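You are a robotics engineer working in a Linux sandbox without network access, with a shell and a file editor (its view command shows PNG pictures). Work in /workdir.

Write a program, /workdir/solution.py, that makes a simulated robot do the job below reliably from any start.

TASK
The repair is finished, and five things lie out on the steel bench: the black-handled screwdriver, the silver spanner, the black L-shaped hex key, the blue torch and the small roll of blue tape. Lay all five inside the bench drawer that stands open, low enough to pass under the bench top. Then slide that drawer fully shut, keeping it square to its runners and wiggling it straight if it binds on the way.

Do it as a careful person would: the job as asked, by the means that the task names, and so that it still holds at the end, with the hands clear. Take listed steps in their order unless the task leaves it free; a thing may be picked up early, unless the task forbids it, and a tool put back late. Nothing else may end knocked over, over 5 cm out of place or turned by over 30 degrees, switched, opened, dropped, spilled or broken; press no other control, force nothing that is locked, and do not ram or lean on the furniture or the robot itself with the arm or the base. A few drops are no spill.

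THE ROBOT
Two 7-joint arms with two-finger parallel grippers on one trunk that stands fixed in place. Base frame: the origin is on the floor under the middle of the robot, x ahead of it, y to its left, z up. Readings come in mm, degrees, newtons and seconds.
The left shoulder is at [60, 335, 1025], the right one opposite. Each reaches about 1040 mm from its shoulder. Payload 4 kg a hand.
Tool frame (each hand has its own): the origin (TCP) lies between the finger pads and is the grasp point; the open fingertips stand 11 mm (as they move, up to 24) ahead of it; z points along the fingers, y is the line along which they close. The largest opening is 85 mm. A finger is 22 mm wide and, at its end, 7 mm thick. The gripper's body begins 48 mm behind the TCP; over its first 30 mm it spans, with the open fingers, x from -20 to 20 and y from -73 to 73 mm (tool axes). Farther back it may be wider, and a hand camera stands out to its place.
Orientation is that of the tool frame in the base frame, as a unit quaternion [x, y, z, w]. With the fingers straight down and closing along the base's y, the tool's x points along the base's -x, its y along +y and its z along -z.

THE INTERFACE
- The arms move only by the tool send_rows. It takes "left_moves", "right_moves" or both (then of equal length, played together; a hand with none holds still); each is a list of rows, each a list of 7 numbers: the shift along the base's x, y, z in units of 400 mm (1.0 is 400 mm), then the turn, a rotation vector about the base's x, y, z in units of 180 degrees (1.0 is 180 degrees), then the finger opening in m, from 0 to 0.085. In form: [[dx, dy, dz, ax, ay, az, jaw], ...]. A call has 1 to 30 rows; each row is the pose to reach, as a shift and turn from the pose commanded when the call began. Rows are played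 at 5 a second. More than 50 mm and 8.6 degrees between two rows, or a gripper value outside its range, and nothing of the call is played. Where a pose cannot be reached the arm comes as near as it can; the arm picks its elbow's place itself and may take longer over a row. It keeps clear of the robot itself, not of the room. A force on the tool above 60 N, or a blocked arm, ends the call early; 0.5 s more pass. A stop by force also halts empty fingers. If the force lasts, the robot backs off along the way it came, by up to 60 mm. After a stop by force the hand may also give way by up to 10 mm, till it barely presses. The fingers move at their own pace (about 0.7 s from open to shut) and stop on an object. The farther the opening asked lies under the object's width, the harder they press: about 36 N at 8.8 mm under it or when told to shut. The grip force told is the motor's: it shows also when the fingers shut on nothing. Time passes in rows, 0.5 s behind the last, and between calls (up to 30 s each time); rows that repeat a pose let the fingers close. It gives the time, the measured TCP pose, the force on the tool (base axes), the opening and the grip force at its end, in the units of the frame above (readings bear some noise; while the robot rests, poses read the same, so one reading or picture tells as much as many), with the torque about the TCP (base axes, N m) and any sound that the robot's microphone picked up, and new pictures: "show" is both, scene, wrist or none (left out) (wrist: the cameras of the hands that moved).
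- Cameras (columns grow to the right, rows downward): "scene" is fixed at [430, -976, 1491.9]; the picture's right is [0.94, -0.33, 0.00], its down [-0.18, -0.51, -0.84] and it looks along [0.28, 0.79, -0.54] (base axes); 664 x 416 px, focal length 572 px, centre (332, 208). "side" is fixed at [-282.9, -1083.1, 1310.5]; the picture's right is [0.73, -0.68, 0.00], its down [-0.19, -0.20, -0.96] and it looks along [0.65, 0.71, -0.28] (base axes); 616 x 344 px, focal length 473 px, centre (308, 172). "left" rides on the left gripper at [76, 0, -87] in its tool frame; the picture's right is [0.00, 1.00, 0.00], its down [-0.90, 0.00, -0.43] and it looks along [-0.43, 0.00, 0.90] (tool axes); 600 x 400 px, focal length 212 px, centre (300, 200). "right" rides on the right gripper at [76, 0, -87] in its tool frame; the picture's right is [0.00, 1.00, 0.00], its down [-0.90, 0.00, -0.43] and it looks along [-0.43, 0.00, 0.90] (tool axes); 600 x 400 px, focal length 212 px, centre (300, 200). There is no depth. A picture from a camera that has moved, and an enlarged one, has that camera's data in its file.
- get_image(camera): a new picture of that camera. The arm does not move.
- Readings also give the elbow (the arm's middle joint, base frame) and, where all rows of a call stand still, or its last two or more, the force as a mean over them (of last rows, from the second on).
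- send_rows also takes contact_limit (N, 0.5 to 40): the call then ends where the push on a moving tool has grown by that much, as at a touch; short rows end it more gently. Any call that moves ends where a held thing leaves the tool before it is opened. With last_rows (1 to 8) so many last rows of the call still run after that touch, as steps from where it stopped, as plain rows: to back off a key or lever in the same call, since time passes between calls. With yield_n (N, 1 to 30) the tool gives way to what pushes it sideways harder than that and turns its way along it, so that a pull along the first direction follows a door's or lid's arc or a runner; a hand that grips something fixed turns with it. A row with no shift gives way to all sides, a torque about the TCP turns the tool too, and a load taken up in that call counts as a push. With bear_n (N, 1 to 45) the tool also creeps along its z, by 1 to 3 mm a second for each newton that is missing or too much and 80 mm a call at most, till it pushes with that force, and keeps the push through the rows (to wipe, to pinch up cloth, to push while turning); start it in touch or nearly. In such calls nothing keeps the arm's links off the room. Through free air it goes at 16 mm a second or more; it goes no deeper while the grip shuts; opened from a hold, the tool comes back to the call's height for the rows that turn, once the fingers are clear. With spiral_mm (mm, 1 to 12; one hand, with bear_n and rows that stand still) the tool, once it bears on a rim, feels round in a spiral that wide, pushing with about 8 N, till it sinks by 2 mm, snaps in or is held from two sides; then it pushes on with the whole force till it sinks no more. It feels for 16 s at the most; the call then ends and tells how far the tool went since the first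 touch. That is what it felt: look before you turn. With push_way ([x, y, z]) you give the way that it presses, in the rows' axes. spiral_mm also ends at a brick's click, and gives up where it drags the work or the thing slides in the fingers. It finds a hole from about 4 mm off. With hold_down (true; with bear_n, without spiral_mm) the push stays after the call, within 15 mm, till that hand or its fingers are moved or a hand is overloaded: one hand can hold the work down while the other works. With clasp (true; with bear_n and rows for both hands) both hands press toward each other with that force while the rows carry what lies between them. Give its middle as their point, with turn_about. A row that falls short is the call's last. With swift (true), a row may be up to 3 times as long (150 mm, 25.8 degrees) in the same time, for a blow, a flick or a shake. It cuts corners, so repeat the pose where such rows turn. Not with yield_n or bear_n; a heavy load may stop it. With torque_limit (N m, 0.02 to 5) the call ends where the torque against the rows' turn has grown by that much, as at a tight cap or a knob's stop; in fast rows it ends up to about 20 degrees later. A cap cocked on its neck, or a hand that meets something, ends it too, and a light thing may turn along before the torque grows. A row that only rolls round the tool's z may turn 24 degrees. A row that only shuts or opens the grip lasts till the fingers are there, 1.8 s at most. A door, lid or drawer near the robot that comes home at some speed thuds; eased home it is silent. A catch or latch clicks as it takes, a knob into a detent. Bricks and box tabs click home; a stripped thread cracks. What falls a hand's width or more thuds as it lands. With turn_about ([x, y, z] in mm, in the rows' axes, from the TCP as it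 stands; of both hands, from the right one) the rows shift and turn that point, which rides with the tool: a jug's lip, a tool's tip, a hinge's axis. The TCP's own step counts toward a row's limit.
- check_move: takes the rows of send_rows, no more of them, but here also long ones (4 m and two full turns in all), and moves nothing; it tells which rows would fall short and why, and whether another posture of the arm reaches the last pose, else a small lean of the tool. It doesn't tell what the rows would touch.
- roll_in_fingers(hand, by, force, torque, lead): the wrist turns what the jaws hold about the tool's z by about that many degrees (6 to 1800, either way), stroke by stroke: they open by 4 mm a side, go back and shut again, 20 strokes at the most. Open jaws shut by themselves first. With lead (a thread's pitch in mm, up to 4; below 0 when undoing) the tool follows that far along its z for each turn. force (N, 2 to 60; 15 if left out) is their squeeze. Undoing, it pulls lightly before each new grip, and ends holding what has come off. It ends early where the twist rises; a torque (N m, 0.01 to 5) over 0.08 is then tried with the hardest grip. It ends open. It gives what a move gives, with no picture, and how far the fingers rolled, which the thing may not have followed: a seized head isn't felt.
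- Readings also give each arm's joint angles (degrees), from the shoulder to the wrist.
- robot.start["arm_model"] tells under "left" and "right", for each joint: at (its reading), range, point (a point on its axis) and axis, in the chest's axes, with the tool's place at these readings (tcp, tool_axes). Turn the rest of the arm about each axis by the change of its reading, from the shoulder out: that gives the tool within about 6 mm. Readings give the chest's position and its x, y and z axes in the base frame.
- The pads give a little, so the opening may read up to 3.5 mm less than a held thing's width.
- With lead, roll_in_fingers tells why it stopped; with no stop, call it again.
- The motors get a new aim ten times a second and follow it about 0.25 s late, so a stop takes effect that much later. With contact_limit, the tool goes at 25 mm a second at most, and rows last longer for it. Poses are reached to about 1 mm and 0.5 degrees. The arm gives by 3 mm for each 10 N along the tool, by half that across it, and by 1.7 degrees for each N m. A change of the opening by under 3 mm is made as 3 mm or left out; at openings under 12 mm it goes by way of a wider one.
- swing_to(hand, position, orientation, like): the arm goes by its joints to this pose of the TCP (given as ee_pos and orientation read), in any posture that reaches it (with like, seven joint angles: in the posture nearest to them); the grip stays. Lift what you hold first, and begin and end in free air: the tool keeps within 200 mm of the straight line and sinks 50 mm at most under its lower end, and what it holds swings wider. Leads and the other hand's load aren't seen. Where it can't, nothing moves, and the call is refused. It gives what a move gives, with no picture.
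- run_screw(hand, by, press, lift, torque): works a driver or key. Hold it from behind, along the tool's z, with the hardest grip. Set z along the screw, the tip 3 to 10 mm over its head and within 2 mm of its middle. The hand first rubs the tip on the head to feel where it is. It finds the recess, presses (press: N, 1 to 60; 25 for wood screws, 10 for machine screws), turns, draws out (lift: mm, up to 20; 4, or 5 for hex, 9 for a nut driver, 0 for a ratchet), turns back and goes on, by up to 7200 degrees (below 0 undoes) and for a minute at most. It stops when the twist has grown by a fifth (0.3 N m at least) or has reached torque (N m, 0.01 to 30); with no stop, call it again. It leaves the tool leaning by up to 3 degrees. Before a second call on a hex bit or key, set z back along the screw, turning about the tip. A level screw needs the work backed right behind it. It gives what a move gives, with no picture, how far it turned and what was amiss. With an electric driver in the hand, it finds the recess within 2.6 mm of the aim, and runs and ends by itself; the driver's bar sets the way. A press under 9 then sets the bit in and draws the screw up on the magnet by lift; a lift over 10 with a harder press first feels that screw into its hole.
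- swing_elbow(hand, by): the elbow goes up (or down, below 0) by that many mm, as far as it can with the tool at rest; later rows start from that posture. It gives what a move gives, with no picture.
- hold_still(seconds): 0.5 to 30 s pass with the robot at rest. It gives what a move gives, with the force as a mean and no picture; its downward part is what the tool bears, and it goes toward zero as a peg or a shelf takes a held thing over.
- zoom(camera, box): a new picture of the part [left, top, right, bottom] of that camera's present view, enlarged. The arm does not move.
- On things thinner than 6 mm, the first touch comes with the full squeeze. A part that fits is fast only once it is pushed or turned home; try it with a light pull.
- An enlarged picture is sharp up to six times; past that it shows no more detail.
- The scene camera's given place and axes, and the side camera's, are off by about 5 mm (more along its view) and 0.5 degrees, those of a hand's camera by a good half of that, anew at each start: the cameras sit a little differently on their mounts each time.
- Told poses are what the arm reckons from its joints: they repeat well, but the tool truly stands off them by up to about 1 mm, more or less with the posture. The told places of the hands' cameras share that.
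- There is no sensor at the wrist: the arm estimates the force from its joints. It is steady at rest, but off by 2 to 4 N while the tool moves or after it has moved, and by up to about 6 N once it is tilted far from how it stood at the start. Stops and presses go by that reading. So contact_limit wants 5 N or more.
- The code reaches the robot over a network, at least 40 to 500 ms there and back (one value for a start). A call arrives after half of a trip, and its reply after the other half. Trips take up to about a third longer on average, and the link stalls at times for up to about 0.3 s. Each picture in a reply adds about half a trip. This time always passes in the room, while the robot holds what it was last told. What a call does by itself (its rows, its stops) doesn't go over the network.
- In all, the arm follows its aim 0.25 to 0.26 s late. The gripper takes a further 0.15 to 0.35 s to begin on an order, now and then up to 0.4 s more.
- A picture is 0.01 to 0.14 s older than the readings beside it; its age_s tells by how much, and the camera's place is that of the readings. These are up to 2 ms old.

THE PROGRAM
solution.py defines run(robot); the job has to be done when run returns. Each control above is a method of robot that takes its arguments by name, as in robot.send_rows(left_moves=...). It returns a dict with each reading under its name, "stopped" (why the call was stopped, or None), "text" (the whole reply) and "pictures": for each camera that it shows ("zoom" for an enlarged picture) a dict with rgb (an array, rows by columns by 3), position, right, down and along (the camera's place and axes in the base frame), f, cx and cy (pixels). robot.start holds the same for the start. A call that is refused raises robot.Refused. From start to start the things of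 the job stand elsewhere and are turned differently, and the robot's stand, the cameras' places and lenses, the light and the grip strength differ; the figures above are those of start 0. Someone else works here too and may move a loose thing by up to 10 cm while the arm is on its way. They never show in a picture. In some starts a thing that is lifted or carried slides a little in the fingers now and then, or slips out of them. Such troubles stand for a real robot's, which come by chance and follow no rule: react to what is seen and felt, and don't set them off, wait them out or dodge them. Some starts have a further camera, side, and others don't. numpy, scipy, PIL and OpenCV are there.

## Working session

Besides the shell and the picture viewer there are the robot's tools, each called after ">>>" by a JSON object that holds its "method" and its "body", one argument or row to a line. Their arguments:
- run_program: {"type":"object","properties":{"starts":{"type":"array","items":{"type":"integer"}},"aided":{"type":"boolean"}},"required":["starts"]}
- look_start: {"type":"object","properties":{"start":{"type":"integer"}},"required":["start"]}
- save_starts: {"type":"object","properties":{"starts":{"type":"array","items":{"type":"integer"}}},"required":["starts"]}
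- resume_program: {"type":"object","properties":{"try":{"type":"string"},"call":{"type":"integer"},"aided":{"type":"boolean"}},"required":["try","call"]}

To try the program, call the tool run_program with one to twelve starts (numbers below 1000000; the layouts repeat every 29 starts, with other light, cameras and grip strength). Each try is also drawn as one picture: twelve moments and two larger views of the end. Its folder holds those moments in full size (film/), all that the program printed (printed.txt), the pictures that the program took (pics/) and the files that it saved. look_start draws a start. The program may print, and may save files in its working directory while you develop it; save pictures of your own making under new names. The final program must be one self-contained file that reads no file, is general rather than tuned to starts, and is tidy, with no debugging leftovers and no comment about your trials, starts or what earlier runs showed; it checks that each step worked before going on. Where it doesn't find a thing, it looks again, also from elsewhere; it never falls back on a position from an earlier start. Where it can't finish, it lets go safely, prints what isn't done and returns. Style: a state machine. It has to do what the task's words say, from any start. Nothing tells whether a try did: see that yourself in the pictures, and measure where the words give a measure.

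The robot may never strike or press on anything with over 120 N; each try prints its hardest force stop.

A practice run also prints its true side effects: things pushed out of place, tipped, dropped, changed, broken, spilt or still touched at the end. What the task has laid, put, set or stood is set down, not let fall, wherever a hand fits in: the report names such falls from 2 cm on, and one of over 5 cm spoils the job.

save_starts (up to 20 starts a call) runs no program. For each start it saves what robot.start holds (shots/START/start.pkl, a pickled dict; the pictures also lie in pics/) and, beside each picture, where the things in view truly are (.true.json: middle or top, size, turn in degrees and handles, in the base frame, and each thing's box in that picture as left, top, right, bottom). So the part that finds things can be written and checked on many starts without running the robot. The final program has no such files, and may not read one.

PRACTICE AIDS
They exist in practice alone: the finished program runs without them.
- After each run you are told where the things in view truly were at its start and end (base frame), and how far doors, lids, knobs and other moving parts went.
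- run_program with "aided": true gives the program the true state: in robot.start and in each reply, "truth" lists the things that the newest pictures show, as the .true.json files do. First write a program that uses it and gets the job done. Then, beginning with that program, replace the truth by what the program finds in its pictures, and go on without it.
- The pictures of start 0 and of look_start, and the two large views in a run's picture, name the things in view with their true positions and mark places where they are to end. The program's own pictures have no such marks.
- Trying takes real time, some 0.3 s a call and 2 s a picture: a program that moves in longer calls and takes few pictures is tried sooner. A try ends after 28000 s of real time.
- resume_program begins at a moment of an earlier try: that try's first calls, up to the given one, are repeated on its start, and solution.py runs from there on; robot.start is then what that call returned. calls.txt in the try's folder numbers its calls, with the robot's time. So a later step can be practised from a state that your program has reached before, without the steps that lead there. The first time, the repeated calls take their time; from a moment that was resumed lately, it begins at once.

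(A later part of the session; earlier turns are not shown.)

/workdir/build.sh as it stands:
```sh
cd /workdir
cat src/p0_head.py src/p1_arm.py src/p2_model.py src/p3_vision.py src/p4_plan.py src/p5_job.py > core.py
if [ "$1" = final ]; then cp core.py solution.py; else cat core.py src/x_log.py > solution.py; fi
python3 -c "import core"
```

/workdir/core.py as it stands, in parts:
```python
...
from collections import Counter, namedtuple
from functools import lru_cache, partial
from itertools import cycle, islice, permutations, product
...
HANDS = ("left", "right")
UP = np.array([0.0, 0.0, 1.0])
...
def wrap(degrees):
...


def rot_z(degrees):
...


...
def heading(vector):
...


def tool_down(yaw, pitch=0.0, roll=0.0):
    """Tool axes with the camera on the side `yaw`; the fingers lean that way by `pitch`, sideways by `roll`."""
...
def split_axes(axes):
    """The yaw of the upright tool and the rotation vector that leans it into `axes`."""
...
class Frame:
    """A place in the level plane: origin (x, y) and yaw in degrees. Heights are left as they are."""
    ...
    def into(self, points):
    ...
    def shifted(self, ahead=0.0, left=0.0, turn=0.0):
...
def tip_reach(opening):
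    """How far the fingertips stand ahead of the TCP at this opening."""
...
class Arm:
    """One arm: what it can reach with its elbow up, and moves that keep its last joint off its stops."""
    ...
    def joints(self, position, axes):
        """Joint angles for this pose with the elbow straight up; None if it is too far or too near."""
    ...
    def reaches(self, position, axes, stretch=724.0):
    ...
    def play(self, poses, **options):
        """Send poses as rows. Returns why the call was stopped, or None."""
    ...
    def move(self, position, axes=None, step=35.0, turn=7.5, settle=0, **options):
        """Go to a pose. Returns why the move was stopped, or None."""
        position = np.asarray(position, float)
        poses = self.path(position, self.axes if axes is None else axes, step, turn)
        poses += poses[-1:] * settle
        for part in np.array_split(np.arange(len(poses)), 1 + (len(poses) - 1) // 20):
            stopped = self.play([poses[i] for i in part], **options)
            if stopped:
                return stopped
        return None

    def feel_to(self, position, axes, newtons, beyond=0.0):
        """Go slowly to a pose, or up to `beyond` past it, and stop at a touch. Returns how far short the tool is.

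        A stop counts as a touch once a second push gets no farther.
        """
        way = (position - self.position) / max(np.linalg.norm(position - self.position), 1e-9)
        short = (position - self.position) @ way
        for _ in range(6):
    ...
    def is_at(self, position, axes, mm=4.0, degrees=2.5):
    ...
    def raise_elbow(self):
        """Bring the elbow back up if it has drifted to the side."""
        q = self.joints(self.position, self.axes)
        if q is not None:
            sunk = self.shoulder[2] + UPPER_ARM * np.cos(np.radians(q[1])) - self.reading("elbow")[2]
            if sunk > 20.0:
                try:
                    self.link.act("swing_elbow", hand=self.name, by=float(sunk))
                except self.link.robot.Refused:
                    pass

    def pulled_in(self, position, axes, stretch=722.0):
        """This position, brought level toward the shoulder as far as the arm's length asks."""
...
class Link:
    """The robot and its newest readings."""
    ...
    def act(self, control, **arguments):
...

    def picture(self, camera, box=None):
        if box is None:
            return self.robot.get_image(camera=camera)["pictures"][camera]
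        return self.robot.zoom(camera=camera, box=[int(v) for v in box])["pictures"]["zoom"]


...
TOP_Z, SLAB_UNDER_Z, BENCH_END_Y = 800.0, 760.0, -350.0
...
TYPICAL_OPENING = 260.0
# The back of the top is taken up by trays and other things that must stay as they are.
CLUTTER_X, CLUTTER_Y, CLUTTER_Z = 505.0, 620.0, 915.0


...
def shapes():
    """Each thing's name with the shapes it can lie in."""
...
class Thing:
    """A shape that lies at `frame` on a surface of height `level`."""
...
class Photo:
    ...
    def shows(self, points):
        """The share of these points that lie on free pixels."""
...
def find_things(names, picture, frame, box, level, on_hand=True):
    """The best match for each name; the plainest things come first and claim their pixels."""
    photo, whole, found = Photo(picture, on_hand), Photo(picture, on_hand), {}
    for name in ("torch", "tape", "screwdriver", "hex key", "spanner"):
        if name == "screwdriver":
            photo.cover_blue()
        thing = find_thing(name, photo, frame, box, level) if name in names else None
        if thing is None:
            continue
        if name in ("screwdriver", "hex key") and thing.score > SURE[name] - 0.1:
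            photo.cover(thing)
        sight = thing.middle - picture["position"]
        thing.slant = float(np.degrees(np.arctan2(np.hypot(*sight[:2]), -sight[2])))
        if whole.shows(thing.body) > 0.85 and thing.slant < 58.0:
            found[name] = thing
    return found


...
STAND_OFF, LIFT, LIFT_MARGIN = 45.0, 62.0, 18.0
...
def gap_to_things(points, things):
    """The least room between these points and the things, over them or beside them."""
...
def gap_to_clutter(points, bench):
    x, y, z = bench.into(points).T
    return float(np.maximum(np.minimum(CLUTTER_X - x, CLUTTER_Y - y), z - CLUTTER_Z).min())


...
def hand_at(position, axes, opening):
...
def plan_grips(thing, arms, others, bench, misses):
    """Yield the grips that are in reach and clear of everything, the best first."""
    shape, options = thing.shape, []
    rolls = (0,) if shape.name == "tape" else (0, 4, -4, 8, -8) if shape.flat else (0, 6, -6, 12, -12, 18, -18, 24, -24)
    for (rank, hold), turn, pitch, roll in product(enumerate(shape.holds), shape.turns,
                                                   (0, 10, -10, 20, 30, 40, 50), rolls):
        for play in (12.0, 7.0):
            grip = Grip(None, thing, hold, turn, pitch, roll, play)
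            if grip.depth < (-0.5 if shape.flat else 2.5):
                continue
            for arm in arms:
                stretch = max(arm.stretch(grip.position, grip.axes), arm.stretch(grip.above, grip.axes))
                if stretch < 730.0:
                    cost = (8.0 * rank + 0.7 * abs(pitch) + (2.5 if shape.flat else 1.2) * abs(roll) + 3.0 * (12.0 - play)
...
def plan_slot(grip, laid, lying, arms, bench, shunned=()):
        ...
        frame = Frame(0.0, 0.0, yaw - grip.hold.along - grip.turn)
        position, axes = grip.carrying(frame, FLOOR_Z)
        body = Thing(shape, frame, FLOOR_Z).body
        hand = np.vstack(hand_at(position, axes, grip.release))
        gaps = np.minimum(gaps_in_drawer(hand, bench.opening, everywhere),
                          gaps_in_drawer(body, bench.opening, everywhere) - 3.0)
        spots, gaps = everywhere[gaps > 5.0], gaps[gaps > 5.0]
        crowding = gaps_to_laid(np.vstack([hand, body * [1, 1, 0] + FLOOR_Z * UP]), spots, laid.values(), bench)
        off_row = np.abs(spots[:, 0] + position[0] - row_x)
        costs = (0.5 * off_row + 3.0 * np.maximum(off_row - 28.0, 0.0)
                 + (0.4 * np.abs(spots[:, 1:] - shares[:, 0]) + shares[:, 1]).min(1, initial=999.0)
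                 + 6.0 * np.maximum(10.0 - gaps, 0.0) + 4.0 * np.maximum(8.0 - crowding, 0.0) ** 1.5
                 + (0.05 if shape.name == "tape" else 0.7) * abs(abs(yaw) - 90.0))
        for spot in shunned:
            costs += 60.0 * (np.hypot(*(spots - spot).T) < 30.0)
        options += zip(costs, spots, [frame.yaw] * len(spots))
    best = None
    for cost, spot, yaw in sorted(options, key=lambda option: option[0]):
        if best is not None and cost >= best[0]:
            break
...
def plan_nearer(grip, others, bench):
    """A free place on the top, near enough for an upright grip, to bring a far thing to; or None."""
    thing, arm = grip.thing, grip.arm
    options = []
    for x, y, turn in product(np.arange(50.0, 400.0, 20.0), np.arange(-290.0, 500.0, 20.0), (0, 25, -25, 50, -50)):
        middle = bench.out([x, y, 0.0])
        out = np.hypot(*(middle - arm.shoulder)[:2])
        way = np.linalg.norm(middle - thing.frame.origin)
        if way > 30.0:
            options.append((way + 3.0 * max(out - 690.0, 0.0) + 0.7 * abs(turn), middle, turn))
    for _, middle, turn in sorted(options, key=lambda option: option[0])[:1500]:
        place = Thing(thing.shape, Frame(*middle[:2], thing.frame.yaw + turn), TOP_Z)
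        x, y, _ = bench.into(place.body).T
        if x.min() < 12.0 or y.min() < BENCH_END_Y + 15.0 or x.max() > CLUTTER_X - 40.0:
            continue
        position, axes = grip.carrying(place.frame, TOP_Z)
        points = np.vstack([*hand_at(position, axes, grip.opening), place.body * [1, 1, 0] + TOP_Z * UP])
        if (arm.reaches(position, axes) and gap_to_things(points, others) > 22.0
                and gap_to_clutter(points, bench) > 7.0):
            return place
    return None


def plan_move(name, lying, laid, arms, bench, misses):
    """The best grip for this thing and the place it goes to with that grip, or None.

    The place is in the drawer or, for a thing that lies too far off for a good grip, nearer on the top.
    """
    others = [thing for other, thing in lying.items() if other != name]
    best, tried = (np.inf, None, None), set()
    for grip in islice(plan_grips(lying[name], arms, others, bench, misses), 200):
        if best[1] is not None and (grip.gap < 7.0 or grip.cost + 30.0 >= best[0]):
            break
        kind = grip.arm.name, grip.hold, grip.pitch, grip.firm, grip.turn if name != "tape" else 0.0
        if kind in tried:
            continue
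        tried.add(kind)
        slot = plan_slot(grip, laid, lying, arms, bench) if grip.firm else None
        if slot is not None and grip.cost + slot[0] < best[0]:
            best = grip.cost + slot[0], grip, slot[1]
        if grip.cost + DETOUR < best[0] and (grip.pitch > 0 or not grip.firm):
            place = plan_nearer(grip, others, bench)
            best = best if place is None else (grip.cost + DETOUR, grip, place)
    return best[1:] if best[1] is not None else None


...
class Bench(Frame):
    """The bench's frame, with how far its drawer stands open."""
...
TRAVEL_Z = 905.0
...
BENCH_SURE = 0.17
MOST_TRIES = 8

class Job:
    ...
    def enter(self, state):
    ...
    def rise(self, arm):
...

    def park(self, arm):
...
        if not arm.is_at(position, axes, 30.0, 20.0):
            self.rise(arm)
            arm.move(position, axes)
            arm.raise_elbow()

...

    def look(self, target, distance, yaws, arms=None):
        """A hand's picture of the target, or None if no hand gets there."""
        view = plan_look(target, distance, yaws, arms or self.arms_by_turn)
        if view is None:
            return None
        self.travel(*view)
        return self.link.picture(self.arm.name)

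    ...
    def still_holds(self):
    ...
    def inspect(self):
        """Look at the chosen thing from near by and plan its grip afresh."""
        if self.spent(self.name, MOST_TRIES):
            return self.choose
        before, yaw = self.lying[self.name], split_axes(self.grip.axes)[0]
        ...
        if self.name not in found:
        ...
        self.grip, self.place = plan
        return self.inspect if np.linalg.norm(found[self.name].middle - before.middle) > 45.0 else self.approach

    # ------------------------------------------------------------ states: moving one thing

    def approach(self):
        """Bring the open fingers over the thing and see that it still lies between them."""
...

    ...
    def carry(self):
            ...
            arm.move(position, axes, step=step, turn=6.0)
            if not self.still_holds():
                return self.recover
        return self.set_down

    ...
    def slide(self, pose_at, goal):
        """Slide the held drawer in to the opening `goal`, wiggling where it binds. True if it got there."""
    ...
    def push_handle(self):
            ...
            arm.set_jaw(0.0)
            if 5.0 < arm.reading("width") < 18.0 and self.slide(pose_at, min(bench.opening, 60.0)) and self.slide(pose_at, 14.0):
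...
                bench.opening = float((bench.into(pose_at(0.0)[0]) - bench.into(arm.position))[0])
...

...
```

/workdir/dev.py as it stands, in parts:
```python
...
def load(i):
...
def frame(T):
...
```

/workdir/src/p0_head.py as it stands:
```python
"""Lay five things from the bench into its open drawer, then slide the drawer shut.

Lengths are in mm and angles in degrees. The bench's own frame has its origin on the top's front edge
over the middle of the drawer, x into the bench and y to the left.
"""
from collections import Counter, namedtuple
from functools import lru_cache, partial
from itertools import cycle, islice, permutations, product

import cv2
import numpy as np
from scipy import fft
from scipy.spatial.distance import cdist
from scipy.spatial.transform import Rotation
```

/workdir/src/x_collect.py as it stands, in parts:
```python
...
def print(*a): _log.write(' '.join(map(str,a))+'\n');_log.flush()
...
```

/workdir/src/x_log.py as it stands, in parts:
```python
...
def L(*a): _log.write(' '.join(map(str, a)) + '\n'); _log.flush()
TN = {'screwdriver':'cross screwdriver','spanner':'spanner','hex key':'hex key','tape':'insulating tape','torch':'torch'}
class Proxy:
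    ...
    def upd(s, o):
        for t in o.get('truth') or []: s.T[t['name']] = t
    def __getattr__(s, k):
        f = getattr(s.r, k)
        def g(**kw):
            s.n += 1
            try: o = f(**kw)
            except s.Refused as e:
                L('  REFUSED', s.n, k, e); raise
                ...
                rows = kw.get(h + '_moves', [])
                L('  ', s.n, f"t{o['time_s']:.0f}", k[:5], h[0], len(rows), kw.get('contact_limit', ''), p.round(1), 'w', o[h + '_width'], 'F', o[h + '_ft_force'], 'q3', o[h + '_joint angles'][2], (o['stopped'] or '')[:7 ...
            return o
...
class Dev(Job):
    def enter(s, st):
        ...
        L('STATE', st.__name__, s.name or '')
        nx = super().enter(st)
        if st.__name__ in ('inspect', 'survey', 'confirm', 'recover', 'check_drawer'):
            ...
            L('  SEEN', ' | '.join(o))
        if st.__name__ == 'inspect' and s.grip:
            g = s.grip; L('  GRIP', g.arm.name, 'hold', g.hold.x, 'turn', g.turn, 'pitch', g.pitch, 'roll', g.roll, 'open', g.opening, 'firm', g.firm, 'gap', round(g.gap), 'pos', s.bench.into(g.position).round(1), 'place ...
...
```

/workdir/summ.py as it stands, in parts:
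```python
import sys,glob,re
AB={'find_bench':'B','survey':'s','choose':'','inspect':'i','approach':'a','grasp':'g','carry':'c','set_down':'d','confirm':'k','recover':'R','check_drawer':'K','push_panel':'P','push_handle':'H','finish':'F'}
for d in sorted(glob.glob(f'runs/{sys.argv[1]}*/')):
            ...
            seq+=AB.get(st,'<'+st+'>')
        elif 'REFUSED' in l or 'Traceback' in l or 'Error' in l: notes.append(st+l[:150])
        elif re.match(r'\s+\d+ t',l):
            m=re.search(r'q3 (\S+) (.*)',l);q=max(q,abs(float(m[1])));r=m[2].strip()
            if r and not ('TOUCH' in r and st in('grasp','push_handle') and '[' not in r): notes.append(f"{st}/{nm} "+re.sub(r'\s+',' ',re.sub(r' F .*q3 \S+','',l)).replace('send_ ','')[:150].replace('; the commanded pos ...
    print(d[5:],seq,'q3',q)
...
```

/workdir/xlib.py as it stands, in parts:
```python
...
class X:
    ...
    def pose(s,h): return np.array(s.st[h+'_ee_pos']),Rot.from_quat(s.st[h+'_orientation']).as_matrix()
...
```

View /workdir/v/a.png

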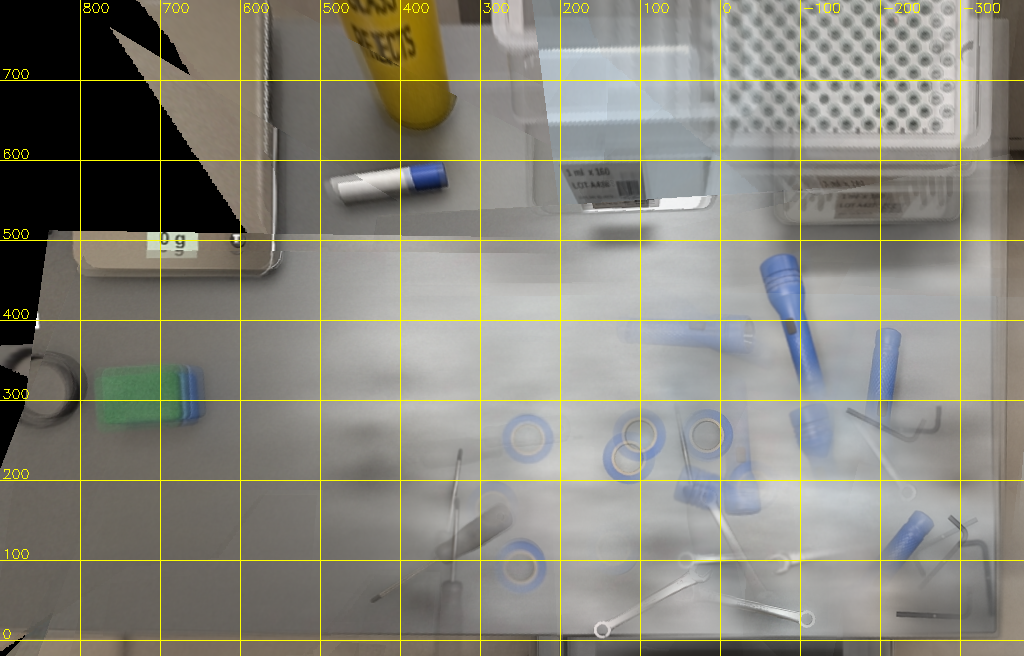

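```bash
cd /workdir && python3 - <<'E'
s=open('src/p2_model.py').read()
s=s.replace('''# The back of the top is taken up by trays and other things that must stay as they are.
CLUTTER_X, CLUTTER_Y, CLUTTER_Z = 505.0, 620.0, 915.0
''','''# Parts of the top that belong to trays and other things which must stay as they are: (x from, y from, y to).
CLUTTER = ((505.0, -500.0, -30.0), (520.0, -30.0, 260.0), (538.0, 260.0, 540.0), (445.0, 540.0, 2000.0),
           (255.0, 635.0, 2000.0))
CLUTTER_Z = 915.0
''')
open('src/p2_model.py','w').write(s)

s=open('src/p3_vision.py').read()
s=s.replace("whole.shows(thing.body) > 0.85","whole.shows(thing.body) > 0.7")
open('src/p3_vision.py','w').write(s)

s=open('src/p1_arm.py').read()
s=s.replace('''            stopped = self.play([poses[i] for i in part], **options)
            if stopped:
                return stopped
        return None
''','''            stopped = self.play([poses[i] for i in part], **options)
            if stopped or not self.is_at(*poses[part[-1]], 12.0, 5.0):
                return stopped or "fell short"
        return None

    def swing(self, position, axes):
        """Go by the joints, through free air, into the elbow-up posture for this pose."""
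        like = self.joints(position, axes)
        if like is not None:
            self.link.attempt("swing_to", hand=self.name, position=position.tolist(), like=like.tolist(),
                              orientation=Rotation.from_matrix(axes).as_quat().tolist())
''')
s=s.replace('''                try:
                    self.link.act("swing_elbow", hand=self.name, by=float(sunk))
                except self.link.robot.Refused:
                    pass
''','''                self.link.attempt("swing_elbow", hand=self.name, by=float(sunk))
''')
s=s.replace('''    def picture(self''','''    def attempt(self, control, **arguments):
        """Like act, for a call that may well be refused; the caller goes by the readings."""
        with suppress(self.robot.Refused):
            self.act(control, **arguments)

    def picture(self''')
open('src/p1_arm.py','w').write(s)
s=open('src/p0_head.py').read()
s=s.replace("from functools","from contextlib import suppress\nfrom functools")
open('src/p0_head.py','w').write(s)

s=open('src/p4_plan.py').read()
s=s.replace('''    return float(np.maximum(np.minimum(CLUTTER_X - x, CLUTTER_Y - y), z - CLUTTER_Z).min())
''','''    return float(min(np.max([back - x, low - y, y - high, z - CLUTTER_Z], 0).min() for back, low, high in CLUTTER))
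''')
s=s.replace("(0, 10, -10, 20, 30, 40, 50), rolls)","(0, 10, -10, 20, 30, 40, 50, 58), rolls)")
s=s.replace(" or x.max() > CLUTTER_X - 40.0:"," or gap_to_clutter(place.body, bench) < 40.0:")
s=s.replace("""                 + (0.4 * np.abs(spots[:, 1:] - shares[:, 0]) + shares[:, 1]).min(1, initial=999.0)
""","""                 + (0.4 * off_share + 1.2 * np.maximum(off_share - 18.0, 0.0) + shares[:, 1]).min(1, initial=999.0)
""").replace("""        off_row = np.abs(spots[:, 0] + position[0] - row_x)
""","""        off_row, off_share = np.abs(spots[:, 0] + position[0] - row_x), np.abs(spots[:, 1:] - shares[:, 0])
""")
s=s.replace('''def plan_move(name''','''class Rake:
    """One way to draw a thing toward an arm, with the fingertips set down behind it."""

    def __init__(self, arm, thing, direction, pitch, opening):
        self.arm, self.thing, self.opening, self.pitch = arm, thing, opening, pitch
        self.axes = tool_down(direction, pitch)
        self.line = Frame(*thing.frame.out([*thing.shape.holds[0][:2], 0.0])[:2], direction)
        body = self.line.into(thing.body)
        self.touched = [body[np.abs(body[:, 1] - side * (opening / 2 + 3.5)) < 5.0] for side in (1, -1)]
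        self.position = self.above = self.end = None
        self.gap = 0.0

    def set_behind(self):
        """Find the nearest place behind the thing where the hand comes down clear of it. True if it is in reach."""
        touched = np.vstack(self.touched)
        height = 0.3 if self.thing.shape.flat else 0.5 * (touched[:, 2].min() - TOP_Z)
        corner = tip_reach(self.opening) * self.axes[:, 2] - 11.0 * self.axes[:, 0]
        for behind in np.arange(6.0, 70.0, 4.0):
            self.position = self.line.out([touched[:, 0].max() + behind, 0.0, TOP_Z + height]) - corner
            self.above = self.position + STAND_OFF * UP
            if not all(self.arm.reaches(position, self.axes, 731.0) for position in (self.position, self.above)):
                return False
            if gap_to_things(np.vstack(hand_at(self.position, self.axes, self.opening)), [self.thing]) > 4.5:
                return True
        return False


def plan_rake(thing, arms, others, bench):
    """A rake for a thing that no grip reaches, and about where it will leave the thing; or None."""
    options = []
    for arm, veer, pitch, opening in product(arms, range(-45, 46, 15), (20, 30, 40, 50, 58, 65), (60.0, 20.0)):
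        rake = Rake(arm, thing, heading(thing.middle - arm.shoulder) + veer, pitch, opening)
        if not (all(len(part) for part in rake.touched) and rake.set_behind()):
            continue
        hand = np.vstack(hand_at(rake.position, rake.axes, opening))
        if hand[:, 2].min() < TOP_Z - 1.0 or gap_to_clutter(hand, bench) < 3.0:
            continue
        for pull in (130.0, 90.0, 50.0):
            way = -pull * rake.line.axes[:, 0]
            place = Thing(thing.shape, Frame(*(thing.frame.origin + way)[:2], thing.frame.yaw), TOP_Z)
            x, y, _ = bench.into(place.middle)
            swept = np.vstack([points + k * way for points in (hand, thing.body) for k in (0.0, 0.3, 0.6, 1.0)])
            rake.gap = gap_to_things(swept, others)
            if x > 70.0 and y > BENCH_END_Y + 70.0 and gap_to_things(hand, others) > 4.0:
                rake.end = rake.position + way
                askew = abs(rake.touched[0][:, 0].max() - rake.touched[1][:, 0].max()) / (opening + 7.0)
                cost = 40.0 * askew + 0.3 * (pitch + abs(veer) - opening - pull) + 50.0 * (rake.gap < 7.0)
                options.append((cost, rake, place))
                break
    return min(options, key=lambda option: option[0])[1:] if options else None


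def plan_move(name''')
s=s.replace("    return best[1:] if best[1] is not None else None\n","    return best[1:] if best[1] is not None else plan_rake(lying[name], arms, others, bench)\n")
open('src/p4_plan.py','w').write(s)

s=open('src/p5_job.py').read()
a=s.index("    def park(self");b=s.index("    def look(self")
s=s[:a]+'''    def fly(self, arm, position, axes):
        """Take the empty hand to a pose high over the things; by the joints where the straight way fails."""
        self.rise(arm)
        if arm.axes[2, 2] > -0.8 and arm.reaches(arm.position, tool_down(split_axes(arm.axes)[0])):
            arm.move(arm.position, tool_down(split_axes(arm.axes)[0]))
        if arm.move(position, axes):
            arm.move(arm.pulled_in(np.append(arm.position[:2], max(arm.position[2], 1010.0)), arm.axes))
            arm.swing(arm.pulled_in(np.append(position[:2], max(position[2], 1010.0)), axes), axes)
            arm.move(position, axes)
        arm.raise_elbow()

    def park(self, arm):
        position, axes = arm.shoulder + rot_z(65.0 * arm.side) @ [460.0, 0.0, 20.0], tool_down(65.0 * arm.side)
        if not arm.is_at(position, axes, 30.0, 20.0):
            self.fly(arm, position, axes)

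    def travel(self, arm, position, axes, jaw=85.0):
        """Take the empty hand to a pose, passing over the things, with the other arm parked. True if it got there."""
        if arm is not self.arm:
            self.park(next(other for other in self.arms if other is not arm))
            self.arm = arm
        self.rise(arm)
        arm.jaw = jaw
        self.fly(arm, arm.pulled_in(np.append(position[:2], max(position[2], TRAVEL_Z)), axes, 730.0), axes)
        for _ in range(2):
            if not arm.is_at(position, axes, 2.0, 1.0):
                arm.move(position, axes, step=25.0, settle=1)
        return arm.is_at(position, axes)

'''+s[b:]
s=s.replace('''        return self.inspect if np.linalg.norm(found[self.name].middle - before.middle) > 45.0 else self.approach
''','''        if np.linalg.norm(found[self.name].middle - before.middle) > 45.0:
            return self.inspect
        return self.draw_near if isinstance(self.grip, Rake) else self.approach
''')
s=s.replace('''    def approach(self):''','''    def draw_near(self):
        """Set the fingertips down behind a thing that is too far for a grip, and draw it nearer."""
        rake = self.grip
        if self.travel(rake.arm, rake.above, rake.axes, rake.opening):
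            rake.arm.feel_to(rake.position, rake.axes, 5.0)
            rake.arm.move(np.append(rake.end[:2], rake.arm.position[2] + 0.5), rake.axes, step=5.0, contact_limit=12.0)
            rake.arm.move(rake.arm.position + rake.line.axes @ [8.0, 0.0, STAND_OFF], rake.axes, step=10.0)
            self.lying[self.name] = self.place
        return self.inspect

    def approach(self):''')
s=s.replace('''        if not self.still_holds():
            return self.recover
        if short > 15.0''','''        if not self.still_holds() and short > 15.0:
            return self.recover
        if short > 15.0''')
s=s.replace('''self.slide(pose_at, 14.0):
                stopped = arm.move(*pose_at(-14.0), step=1.3, contact_limit=12.0)''','''self.slide(pose_at, 10.0):
                stopped = arm.move(*pose_at(-14.0), step=0.8, contact_limit=12.0)''')
s=s.replace("MOST_TRIES = 8","MOST_TRIES = 12")
open('src/p5_job.py','w').write(s)
s=open('src/x_log.py').read()
s=s.replace("        if st.__name__ == 'inspect' and s.grip:","""        if st.__name__ == 'inspect' and isinstance(s.grip, Rake):
            g = s.grip; L('  RAKE', g.arm.name, g.pitch, g.opening, s.bench.into(g.position).round(1), s.bench.into(g.end).round(1))
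        elif st.__name__ == 'inspect' and s.grip:""")
s=s.replace("(o['stopped'] or '')[:75].replace('the force on the tool changed by as much as was asked','TOUCH').replace('stopped in ','')","(o['stopped'] or '').replace('the force on the tool changed by as much as was asked','TOUCH').replace('stopped in ','').split('; the commanded')[0][:110]")
s=s.replace("""        for t in o.get('truth') or []: s.T[t['name']] = t
""","""        for t in o.get('truth') or []:
            old = s.T.get(t['name'])
            if old and 'centre' in t and t['name'] in TN.values() and s.state in ('approach', 'inspect', 'survey') and t['centre'][2] > 790 and s.job.tries['c', t['name']] == 0:
                d = np.array(t['centre']) - old['centre']
                if np.linalg.norm(d) > 15: L('  MOVED', s.state, t['name'], old['centre'], d.round(), round(wrap(t['yaw'] - old['yaw'])), 'out', [round(np.hypot(*(t['centre'] - a.shoulder)[:2])) for a in s.job.arms])
            s.T[t['name']] = t
""")
s=s.replace("        nx = super().enter(st)","        if st.__name__ in ('grasp', 'draw_near'): s.tries['c', TN[s.name]] += 1\n        nx = super().enter(st)")
open('src/x_log.py','w').write(s)
s=open('summ.py').read()
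s=s.replace("'finish':'F'","'finish':'F','draw_near':'N'").replace("elif 'REFUSED' in l","elif 'MOVED' in l or 'REFUSED' in l").replace("and '[' not in r)","and 'thud' not in r)")
open('summ.py','w').write(s)
E
sh build.sh; cat > e9.py <<'E'
from core import *
from dev import load,frame
import time,sys
from multiprocessing import Pool
N={'screwdriver':'cross screwdriver','spanner':'spanner','hex key':'hex key','tape':'insulating tape','torch':'torch'}
def sim(k):
    rs=np.random.RandomState(k);i=k%29
    s,T=load(i);o,a=frame(T);B=Bench(Frame(*o,np.degrees(a)).shifted(-10),258)
    class R: start=s
    l=Link(R);arms=[Arm(l,h) for h in HANDS]
    ly={n:Thing(shapes()[n][0],Frame(*T[t]['centre'][:2],T[t]['yaw']),800) for n,t in N.items()}
    out=lambda t:min(np.hypot(*(t.middle-a.shoulder)[:2]) for a in arms)
    n=sorted(ly,key=lambda n:-out(ly[n]))[rs.randint(3)]
    for _ in range(100):
        d=rot_z(rs.uniform(-70,70))@[rs.uniform(60,100),0,0];t=Thing(ly[n].shape,Frame(*(ly[n].frame.origin+d)[:2],ly[n].frame.yaw),800)
        if gap_to_clutter(t.body,B)>-5 and B.into(t.middle)[1]>-330 and gap_to_things(t.body*[1,1,0]+800*UP,[v for m,v in ly.items() if m!=n])>5: break
    else: return None
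    ly={n:t};r=plan_move(n,ly,{},arms,B,Counter())
    if r is None: return f"FAIL {i} {n} out {out(t):.0f} at {B.into(t.middle)[:2].round()} yaw {wrap(t.frame.yaw-B.yaw):.0f} clutter {gap_to_clutter(t.body,B):.0f}"
    return type(r[0]).__name__+str(r[0].pitch)
if __name__=='__main__':
    with Pool(2) as P: r=P.map(sim,range(174))
    print(Counter(x[:6] for x in r if x))
    for x in r:
        if x and 'FAIL' in x: print(x)
E
time python3 e9.py
```

```text
Counter({'Grip20': 48, 'Grip0': 38, 'Grip10': 21, 'Grip40': 20, 'Grip30': 19, 'Grip58': 11, 'Grip50': 7, 'Rake58': 3, 'FAIL 1': 3, 'FAIL 2': 2, 'Rake50': 1, 'Rake40': 1})
FAIL 2 torch out 949 at [440. -58.] yaw 69 clutter 23
FAIL 17 torch out 1019 at [ 378. -102.] yaw 53 clutter 60
FAIL 18 tape out 1036 at [446.  48.] yaw 162 clutter 44
FAIL 2 torch out 921 at [410. -45.] yaw 69 clutter 49
FAIL 17 tape out 1015 at [406. 150.] yaw -139 clutter 83
real	0m8.277s
user	0m15.082s
sys	0m0.282s
```

```bash
cd /workdir && python3 - <<'E'
s=open('src/p4_plan.py').read()
s=s.replace("def __init__(self, arm, thing, direction, pitch, opening):","def __init__(self, arm, thing, hold, direction, pitch, opening):")
s=s.replace("thing.frame.out([*thing.shape.holds[0][:2], 0.0])","thing.frame.out([hold.x, hold.y, 0.0])")
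s=s.replace("""    for arm, veer, pitch, opening in product(arms, range(-45, 46, 15), (20, 30, 40, 50, 58, 65), (60.0, 20.0)):
        rake = Rake(arm, thing, heading(""","""    for arm, hold, veer, pitch, opening in product(arms, thing.shape.holds, range(-45, 46, 15),
                                                   (20, 30, 40, 50, 58, 65), (60.0, 20.0)):
        rake = Rake(arm, thing, hold, heading(""")
s=s.replace("""                cost = 40.0 * askew + 0.3 * (pitch + abs(veer) - opening - pull) + 50.0 * (rake.gap < 7.0)
""","""                cost = (40.0 * askew + 0.3 * (pitch + abs(veer) - opening - pull) + 50.0 * (rake.gap < 7.0)
                        + 0.5 * abs(hold.x - thing.shape.holds[0].x))
""")
open('src/p4_plan.py','w').write(s)
E
sh build.sh; time python3 e9.py
```

```text
Counter({'Grip20': 48, 'Grip0': 38, 'Grip10': 21, 'Grip40': 20, 'Grip30': 19, 'Grip58': 11, 'Grip50': 7, 'Rake58': 4, 'FAIL 1': 3, 'FAIL 2': 1, 'Rake50': 1, 'Rake40': 1})
FAIL 2 torch out 949 at [440. -58.] yaw 69 clutter 23
FAIL 17 torch out 1019 at [ 378. -102.] yaw 53 clutter 60
FAIL 18 tape out 1036 at [446.  48.] yaw 162 clutter 44
FAIL 17 tape out 1015 at [406. 150.] yaw -139 clutter 83
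real	0m9.610s
user	0m16.523s
sys	0m0.200s
```

>>> {"method": "run_program", "body": {
  "starts": [0,6,7,8,9,10,11,12],
  "aided": true
}}

```text
start 0: the program ran to its end; ended at 469 s after 206 calls; force stops 0; side effects: none; picture: runs/011_start0/film.png
truly, at the start (base frame, mm): hex key middle [772.0, -339.0, 803.0], turned 117.0 degrees; inside of the right bench drawer top [670.0, -48.0, 639.0], turned -90.0 degrees; cross screwdriver middle [900.0, 219.0, 815.0], turned -82.0 degrees; spanner middle [707.0, 35.0, 804.0], turned -60.0 degrees; insulating tape middle [752.0, 197.0, 809.0], turned 30.0 degrees; torch middle [969.0, -189.0, 822.0], turned 165.0 degrees; right bench drawer middle [568.0, -48.0, 673.0], slid to 260.0 (shut 0.0, open 340.0)
truly, at the end (base frame, mm): hex key middle [859.0, 92.0, 642.0], turned -91.0 degrees; cross screwdriver middle [795.0, 44.0, 654.0], turned 91.0 degrees; spanner middle [843.0, -149.0, 643.0], turned -89.0 degrees; insulating tape middle [848.0, -14.0, 648.0], turned -105.0 degrees; torch middle [796.0, -151.0, 661.0], turned -90.0 degrees; right bench drawer middle [828.0, -48.0, 673.0], slid to 0.1 (shut 0.0, open 340.0)
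truly, parts that move: right bench drawer slides from 0 (shut) to 340 (open) mm: 260 at the start, 0.1 to 260 on the way, 0.1 at the end
All five things are in the drawer and it is shut.

start 6: the program ran to its end; ended at 416 s after 171 calls; force stops 0; side effects: none; picture: runs/011_start6/film.png
truly, at the start (base frame, mm): hex key middle [607.0, -364.0, 803.0], turned 150.0 degrees; inside of the right bench drawer top [470.0, -48.0, 639.0], turned -90.0 degrees; cross screwdriver middle [733.0, 141.0, 815.0], turned 98.0 degrees; spanner middle [521.0, -138.0, 804.0], turned 87.0 degrees; insulating tape middle [629.0, 225.0, 809.0], turned -47.0 degrees; torch middle [798.0, -104.0, 822.0], turned 102.0 degrees; right bench drawer middle [368.0, -48.0, 673.0], slid to 260.0 (shut 0.0, open 340.0)
truly, at the end (base frame, mm): hex key middle [657.0, 88.0, 642.0], turned -90.0 degrees; cross screwdriver middle [594.0, -135.0, 654.0], turned 90.0 degrees; spanner middle [522.0, -133.0, 804.0], turned 88.0 degrees; insulating tape middle [521.0, 38.0, 809.0], turned -125.0 degrees; torch middle [583.0, 58.0, 661.0], turned 91.0 degrees; right bench drawer middle [628.0, -48.0, 673.0], slid to 0.0 (shut 0.0, open 340.0)
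truly, parts that move: right bench drawer slides from 0 (shut) to 340 (open) mm: 260 at the start, 0 to 260 on the way, 0 at the end
The spanner slipped out of the fingers; looking for it.
All five things are in the drawer and it is shut.

start 7: the program ran to its end; ended at 355 s after 157 calls; force stops 0; side effects: none; picture: runs/011_start7/film.png
truly, at the start (base frame, mm): hex key middle [597.0, -238.0, 803.0], turned 9.0 degrees; inside of the right bench drawer top [570.0, 52.0, 639.0], turned -90.0 degrees; cross screwdriver middle [690.0, 353.0, 815.0], turned 58.0 degrees; spanner middle [623.0, 101.0, 804.0], turned -166.0 degrees; insulating tape middle [876.0, 263.0, 809.0], turned -18.0 degrees; torch middle [784.0, -37.0, 822.0], turned 177.0 degrees; right bench drawer middle [468.0, 52.0, 673.0], slid to 260.0 (shut 0.0, open 340.0)
truly, at the end (base frame, mm): hex key middle [734.0, -85.0, 642.0], turned 90.0 degrees; cross screwdriver middle [699.0, 138.0, 654.0], turned -89.0 degrees; spanner middle [743.0, 71.0, 643.0], turned 91.0 degrees; insulating tape middle [762.0, 207.0, 648.0], turned 28.0 degrees; torch middle [687.0, -66.0, 661.0], turned 74.0 degrees; right bench drawer middle [728.0, 52.0, 673.0], slid to 0.0 (shut 0.0, open 340.0)
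truly, parts that move: right bench drawer slides from 0 (shut) to 340 (open) mm: 260 at the start, -0 to 260 on the way, 0 at the end
All five things are in the drawer and it is shut.

start 8: the program ran to its end; ended at 434 s after 190 calls; force stops 0; side effects: none; picture: runs/011_start8/film.png
truly, at the start (base frame, mm): hex key middle [723.0, -301.0, 803.0], turned 3.0 degrees; inside of the right bench drawer top [520.0, 2.0, 639.0], turned -90.0 degrees; cross screwdriver middle [699.0, 89.0, 815.0], turned -7.0 degrees; spanner middle [595.0, -74.0, 804.0], turned 104.0 degrees; insulating tape middle [667.0, 206.0, 809.0], turned 33.0 degrees; torch middle [740.0, -62.0, 822.0], turned -112.0 degrees; right bench drawer middle [418.0, 2.0, 673.0], slid to 260.0 (shut 0.0, open 340.0)
truly, at the end (base frame, mm): hex key middle [710.0, -136.0, 642.0], turned -89.0 degrees; cross screwdriver middle [649.0, -95.0, 654.0], turned -88.0 degrees; spanner middle [690.0, 22.0, 643.0], turned 91.0 degrees; insulating tape middle [699.0, 146.0, 648.0], turned -88.0 degrees; torch middle [633.0, 115.0, 661.0], turned -103.0 degrees; right bench drawer middle [678.0, 2.0, 673.0], slid to 0.0 (shut 0.0, open 340.0)
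truly, parts that move: right bench drawer slides from 0 (shut) to 340 (open) mm: 260 at the start, 0 to 260 on the way, 0 at the end
The hex key slipped out of the fingers; looking for it.
The torch slipped out of the fingers; looking for it.
All five things are in the drawer and it is shut.

start 9: the program ran to its end; ended at 269 s after 137 calls; force stops 0; side effects: none; picture: runs/011_start9/film.png
truly, at the start (base frame, mm): hex key middle [683.0, 349.0, 803.0], turned -10.0 degrees; inside of the right bench drawer top [543.0, 404.0, 639.0], turned -45.0 degrees; cross screwdriver middle [391.0, 747.0, 815.0], turned 116.0 degrees; spanner middle [617.0, 588.0, 804.0], turned 24.0 degrees; insulating tape middle [776.0, 611.0, 809.0], turned -31.0 degrees; torch middle [887.0, 388.0, 822.0], turned 115.0 degrees; right bench drawer middle [471.0, 333.0, 673.0], slid to 260.0 (shut 0.0, open 340.0)
truly, at the end (base frame, mm): hex key middle [581.0, 631.0, 642.0], turned -44.0 degrees; cross screwdriver middle [464.0, 649.0, 815.0], turned 119.0 degrees; spanner middle [684.0, 512.0, 643.0], turned -44.0 degrees; insulating tape middle [783.0, 419.0, 648.0], turned -59.0 degrees; torch middle [717.0, 414.0, 661.0], turned 136.0 degrees; right bench drawer middle [655.0, 516.0, 673.0], slid to 0.0 (shut 0.0, open 340.0); sponge middle [255.0, 1103.0, 816.0]
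truly, parts that move: right bench drawer slides from 0 (shut) to 340 (open) mm: 260 at the start, 0 to 260 on the way, 0 at the end
The screwdriver slipped out of the fingers; looking for it.
All five things are in the drawer and it is shut.

start 10: the program ran to its end; ended at 403 s after 189 calls; force stops 0; side effects: none; picture: runs/011_start10/film.png
truly, at the start (base frame, mm): hex key middle [737.0, -129.0, 803.0], turned 93.0 degrees; inside of the right bench drawer top [520.0, 52.0, 639.0], turned -90.0 degrees; cross screwdriver middle [785.0, 334.0, 815.0], turned -25.0 degrees; spanner middle [560.0, -44.0, 804.0], turned 119.0 degrees; insulating tape middle [764.0, 16.0, 809.0], turned 110.0 degrees; torch middle [858.0, -111.0, 822.0], turned -3.0 degrees; right bench drawer middle [418.0, 52.0, 673.0], slid to 260.0 (shut 0.0, open 340.0)
truly, at the end (base frame, mm): hex key middle [711.0, -85.0, 642.0], turned -90.0 degrees; cross screwdriver middle [642.0, -42.0, 654.0], turned -90.0 degrees; spanner middle [692.0, 75.0, 643.0], turned 91.0 degrees; insulating tape middle [707.0, 209.0, 648.0], turned 125.0 degrees; torch middle [639.0, 158.0, 661.0], turned -91.0 degrees; right bench drawer middle [678.0, 52.0, 673.0], slid to 0.0 (shut 0.0, open 340.0)
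truly, parts that move: right bench drawer slides from 0 (shut) to 340 (open) mm: 260 at the start, -0 to 260.5 on the way, 0 at the end; tare button slides from 0 (shut) to 2 (open) mm: -0 at the start, -0 to -0 on the way, -0 at the end
The screwdriver slipped out of the fingers; looking for it.
The hex key slipped out of the fingers; looking for it.
All five things are in the drawer and it is shut.

start 11: the program ran to its end; ended at 365 s after 180 calls; force stops 0; side effects: none; picture: runs/011_start11/film.png
truly, at the start (base frame, mm): hex key middle [672.0, -205.0, 803.0], turned -37.0 degrees; inside of the right bench drawer top [570.0, 52.0, 639.0], turned -90.0 degrees; cross screwdriver middle [822.0, 402.0, 815.0], turned 117.0 degrees; spanner middle [614.0, 22.0, 804.0], turned 82.0 degrees; insulating tape middle [769.0, 38.0, 809.0], turned 4.0 degrees; torch middle [743.0, -66.0, 822.0], turned -171.0 degrees; right bench drawer middle [468.0, 52.0, 673.0], slid to 260.0 (shut 0.0, open 340.0)
truly, at the end (base frame, mm): hex key middle [729.0, -84.0, 642.0], turned 90.0 degrees; cross screwdriver middle [697.0, 146.0, 654.0], turned 87.0 degrees; spanner middle [741.0, 72.0, 643.0], turned 91.0 degrees; insulating tape middle [751.0, 204.0, 648.0], turned 4.0 degrees; torch middle [692.0, -51.0, 661.0], turned -90.0 degrees; right bench drawer middle [728.0, 52.0, 673.0], slid to 0.0 (shut 0.0, open 340.0)
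truly, parts that move: right bench drawer slides from 0 (shut) to 340 (open) mm: 260 at the start, 0 to 260 on the way, 0 at the end; tare button slides from 0 (shut) to 2 (open) mm: -0 at the start, -0 to -0 on the way, -0 at the end
The screwdriver slipped out of the fingers; looking for it.
The screwdriver slipped out of the fingers; looking for it.
All five things are in the drawer and it is shut.

start 12: the program ran to its end; ended at 375 s after 164 calls; force stops 0; side effects: none; picture: runs/011_start12/film.png
truly, at the start (base frame, mm): hex key middle [515.0, -881.0, 803.0], turned -173.0 degrees; inside of the right bench drawer top [546.0, -472.0, 639.0], turned -135.0 degrees; cross screwdriver middle [865.0, -342.0, 815.0], turned 30.0 degrees; spanner middle [663.0, -428.0, 804.0], turned 4.0 degrees; insulating tape middle [844.0, -518.0, 809.0], turned 171.0 degrees; torch middle [829.0, -670.0, 822.0], turned 144.0 degrees; right bench drawer middle [474.0, -400.0, 673.0], slid to 260.0 (shut 0.0, open 340.0)
truly, at the end (base frame, mm): hex key middle [585.0, -705.0, 642.0], turned -135.0 degrees; cross screwdriver middle [570.0, -626.0, 654.0], turned -135.0 degrees; spanner middle [683.0, -584.0, 643.0], turned 46.0 degrees; insulating tape middle [789.0, -493.0, 648.0], turned -173.0 degrees; torch middle [716.0, -479.0, 661.0], turned -134.0 degrees; right bench drawer middle [658.0, -584.0, 673.0], slid to 0.1 (shut 0.0, open 340.0)
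truly, parts that move: right bench drawer slides from 0 (shut) to 340 (open) mm: 260 at the start, -0 to 260 on the way, 0.1 at the end
All five things are in the drawer and it is shut.
```

```bash
cd /workdir && python3 summ.py 011; grep -n -A12 "STATE recover" runs/011_start6/log.txt | cut -c1-200 | sed 's/  */ /g'; grep -n -A12 "STATE recover" runs/011_start9/log.txt | cut -c1-200| sed 's/  */ /g'
```

```text
011_start0/ Bss sc:iagcdiagcdk sp:iagiiagcdk he:iagcdk ta:iagcdk to:iagcdiagcdkKPPHF q3 67.6
011_start10/ Bsss sc:iagcRsiagcdk sp:iaiiagcdk he:iagcRsiagcdk ta:iagcdk to:iagcdkKPPHF q3 42.7
      carry/sc  21 t48 l 4 [230.4 300.4 862.3] w 0.0 row 4 (left hand): the held thing left the tool 
      approach  MOVED approach spanner [560.0, -44.0, 804.0] [ 17. -58.   0.] 0 out [677, 567]
      carry/he  90 t182 r 16 [ 70.3 -119.8 889.3] w 0.0 row 5 (right hand): the held thing left the tool 
011_start11/ Bssss sc:iagcRsiagcRsiagcdk sp:iagcdk he:iagcdk ta:iagcdk to:iagcdkKPPHF q3 60.2
      carry/sc  27 t62 l 14 [151.6 148.9 893.6] w 0.0 row 9 (left hand): the held thing left the tool 
      carry/sc  41 t83 l 7 [185.3 185.7 861.4] w 0.0 row 5 (left hand): the held thing left the tool 
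      push_handle/to  173 t348 r 16 12.0 [ -8.7 0.5 696.4] w 9.6 thud
011_start12/ Bssss sc:iagcdk sp:iaiiagcdk he:iagcdk ta:iagcdk to:iagcdkKPPHHF q3 92.1
      approach  MOVED approach spanner [663.0, -428.0, 804.0] [-12. -61.   0.] 6 out [1014, 611]
      approach  MOVED approach spanner [651.0, -489.0, 804.0] [ -3. -16.   0.] 0 out [1025, 612]
011_start6/ Bss sc:iagcdk sp:iagcR he:iagcdk ta:iagcddddk to:iagcdkKPPHF q3 150.4
      carry/sp  46 t119 l 4 [ 63.1 -83. 853.6] w 0.0 row 4 (left hand): the held thing left the tool 
      set_down/ta  96 t238 l 14 8.0 [ 47.8 82.9 821.7] w 62.0 row 4 (left hand): TOUCH 
      set_down/ta  97 t241 l 20 8.0 [ 47.5 82.8 821.6] w 62.0 row 3 (left hand): TOUCH 
      set_down/ta  108 t259 l 16 8.0 [ 42.1 85.8 822.1] w 62.0 row 9 (left hand): TOUCH 
      set_down/ta  109 t260 l 14 8.0 [ 42.2 86.3 821.9] w 62.0 row 3 (left hand): TOUCH 
011_start7/ Bssss sc:iagcdk sp:iagcdk he:iagcdk ta:iagcdk to:iagcdkKPPHF q3 121.9
011_start8/ Bss sc:iagcdk sp:iagcdk he:iagcRsiagcdk ta:iagcdk to:iagcRsiagcdkKPPHF q3 36.2
      carry/he  68 t152 r 6 [ -9.2 -146.2 856.2] w 0.0 row 4 (right hand): the held thing left the tool thud
      carry/to  135 t294 l 10 [141.6 20.6 864.5] w 0.0 row 6 (left hand): the held thing left the tool 
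      push_handle/to  184 t419 l 15 12.0 [ -8.6 -1.6 696.5] w 9.5 row 10 (left hand): TOUCH thud
011_start9/ Bsss sc:iagcR sp:iiagcdk he:iagcdk ta:iagcdk to:iagcdkKPPHF q3 65.8
      carry/sc  23 t46 l 14 [ 96. 107.2 857.5] w 0.0 row 8 (left hand): the held thing left the tool 
      set_down/to  108 t204 l 5 8.0 [-129. -103.7 679. ] w 28.4 row 4 (left hand): TOUCH 
      set_down/to  109 t205 l 4 8.0 [-129. -103. 678.8] w 28.4 row 4 (left hand): TOUCH 
71:STATE recover spanner
72- 47 t121 send_ l 3 [ 63.1 -83. 853.5] w 24.0 F [-1.1, 0.1, -0.3] q3 0.2 
73- 48 t122 send_ l 2 [ 63. -82.8 904.8] w 24.0 F [0.0, 1.1, -0.6] q3 0.0 
74- 49 t126 send_ l 13 [-26.9 -45.1 947.9] w 85.2 F [0.2, 0.3, -0.3] q3 21.4 
75- 50 t129 send_ l 12 [-109.6 -9.8 986.1] w 85.2 F [-0.3, -0.5, -0.5] q3 44.7 
76- 51 get_image
77- SEEN to 0.86 [340. -55.] [-0. 2.] | ta 0.70 [170. 276.] [-1. -2.] | he 0.95 [ 147. -319.] [ 2. -3.] | sc* 0.73 [-126. -94.] [8. 0.] | sp* 0.40 [ -1. -133.] [ 50. -63.]
78-STATE choose spanner
79-STATE inspect hex key
80- 52 t134 send_ l 12 [-157.9 395.2 1015.2] w 85.2 F [1.3, 0.1, 0.6] q3 57.4 
81- 53 t137 send_ l 12 [-205.2 801.3 1044.4] w 85.2 F [1.0, -0.4, -0.3] q3 84.8 
82- 54 t140 swing l 0 [-204.5 800.6 1045. ] w 85.2 F [0.5, 0.0, -1.4] q3 150.4 
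83- 55 t145 send_ r 16 [ 120.6 -304.9 941.4] w 85.2 F [-0.8, 0.7, 0.4] q3 -35.9 
39:STATE recover screwdriver
40- 24 t48 send_ l 3 [ 95.6 107.1 857.4] w 44.8 F [0.3, -0.7, -1.7] q3 10.1 
41- 25 t49 send_ l 2 [ 96.1 107.3 905.5] w 44.8 F [0.7, 0.3, -1.6] q3 11.0 
42- 26 t51 send_ l 8 [-110.3 -10.2 986.2] w 84.8 F [0.1, -0.2, -2.6] q3 14.1 
43- 27 get_image
44- SEEN to 0.90 [ 232. -262.] [ 3. -5.] | ta 0.91 [313. -23.] [ 7. -3.] | he 0.96 [ 64. -138.] [5. 0.] | sp 0.76 [187. 74.] [-51. -53.] | sc* 0.48 [ 4. 73.] [ 124. -153.]
45-STATE choose screwdriver
46-STATE inspect spanner
47- 28 t55 send_ l 15 [159.7 85.2 942.2] w 84.8 F [0.5, -0.4, -1.2] q3 -7.2 
48- 29 get_image
49- SEEN to 0.90 [ 232. -262.] [ 3. -5.] | ta 0.91 [313. -23.] [ 7. -3.] | he 0.96 [ 64. -138.] [5. 0.] | sp 0.63 [115. 49.] [ 7. -3.] | sc* 0.48 [ 4. 73.] [ 124. -153.]
50- GRIP left hold 6.0 turn 0.0 pitch 0 roll 0 open 37.0 firm True gap 99 pos [120.5 46.6 824.4] place [-75. -18. 644.] -90
51-STATE inspect spanner
```

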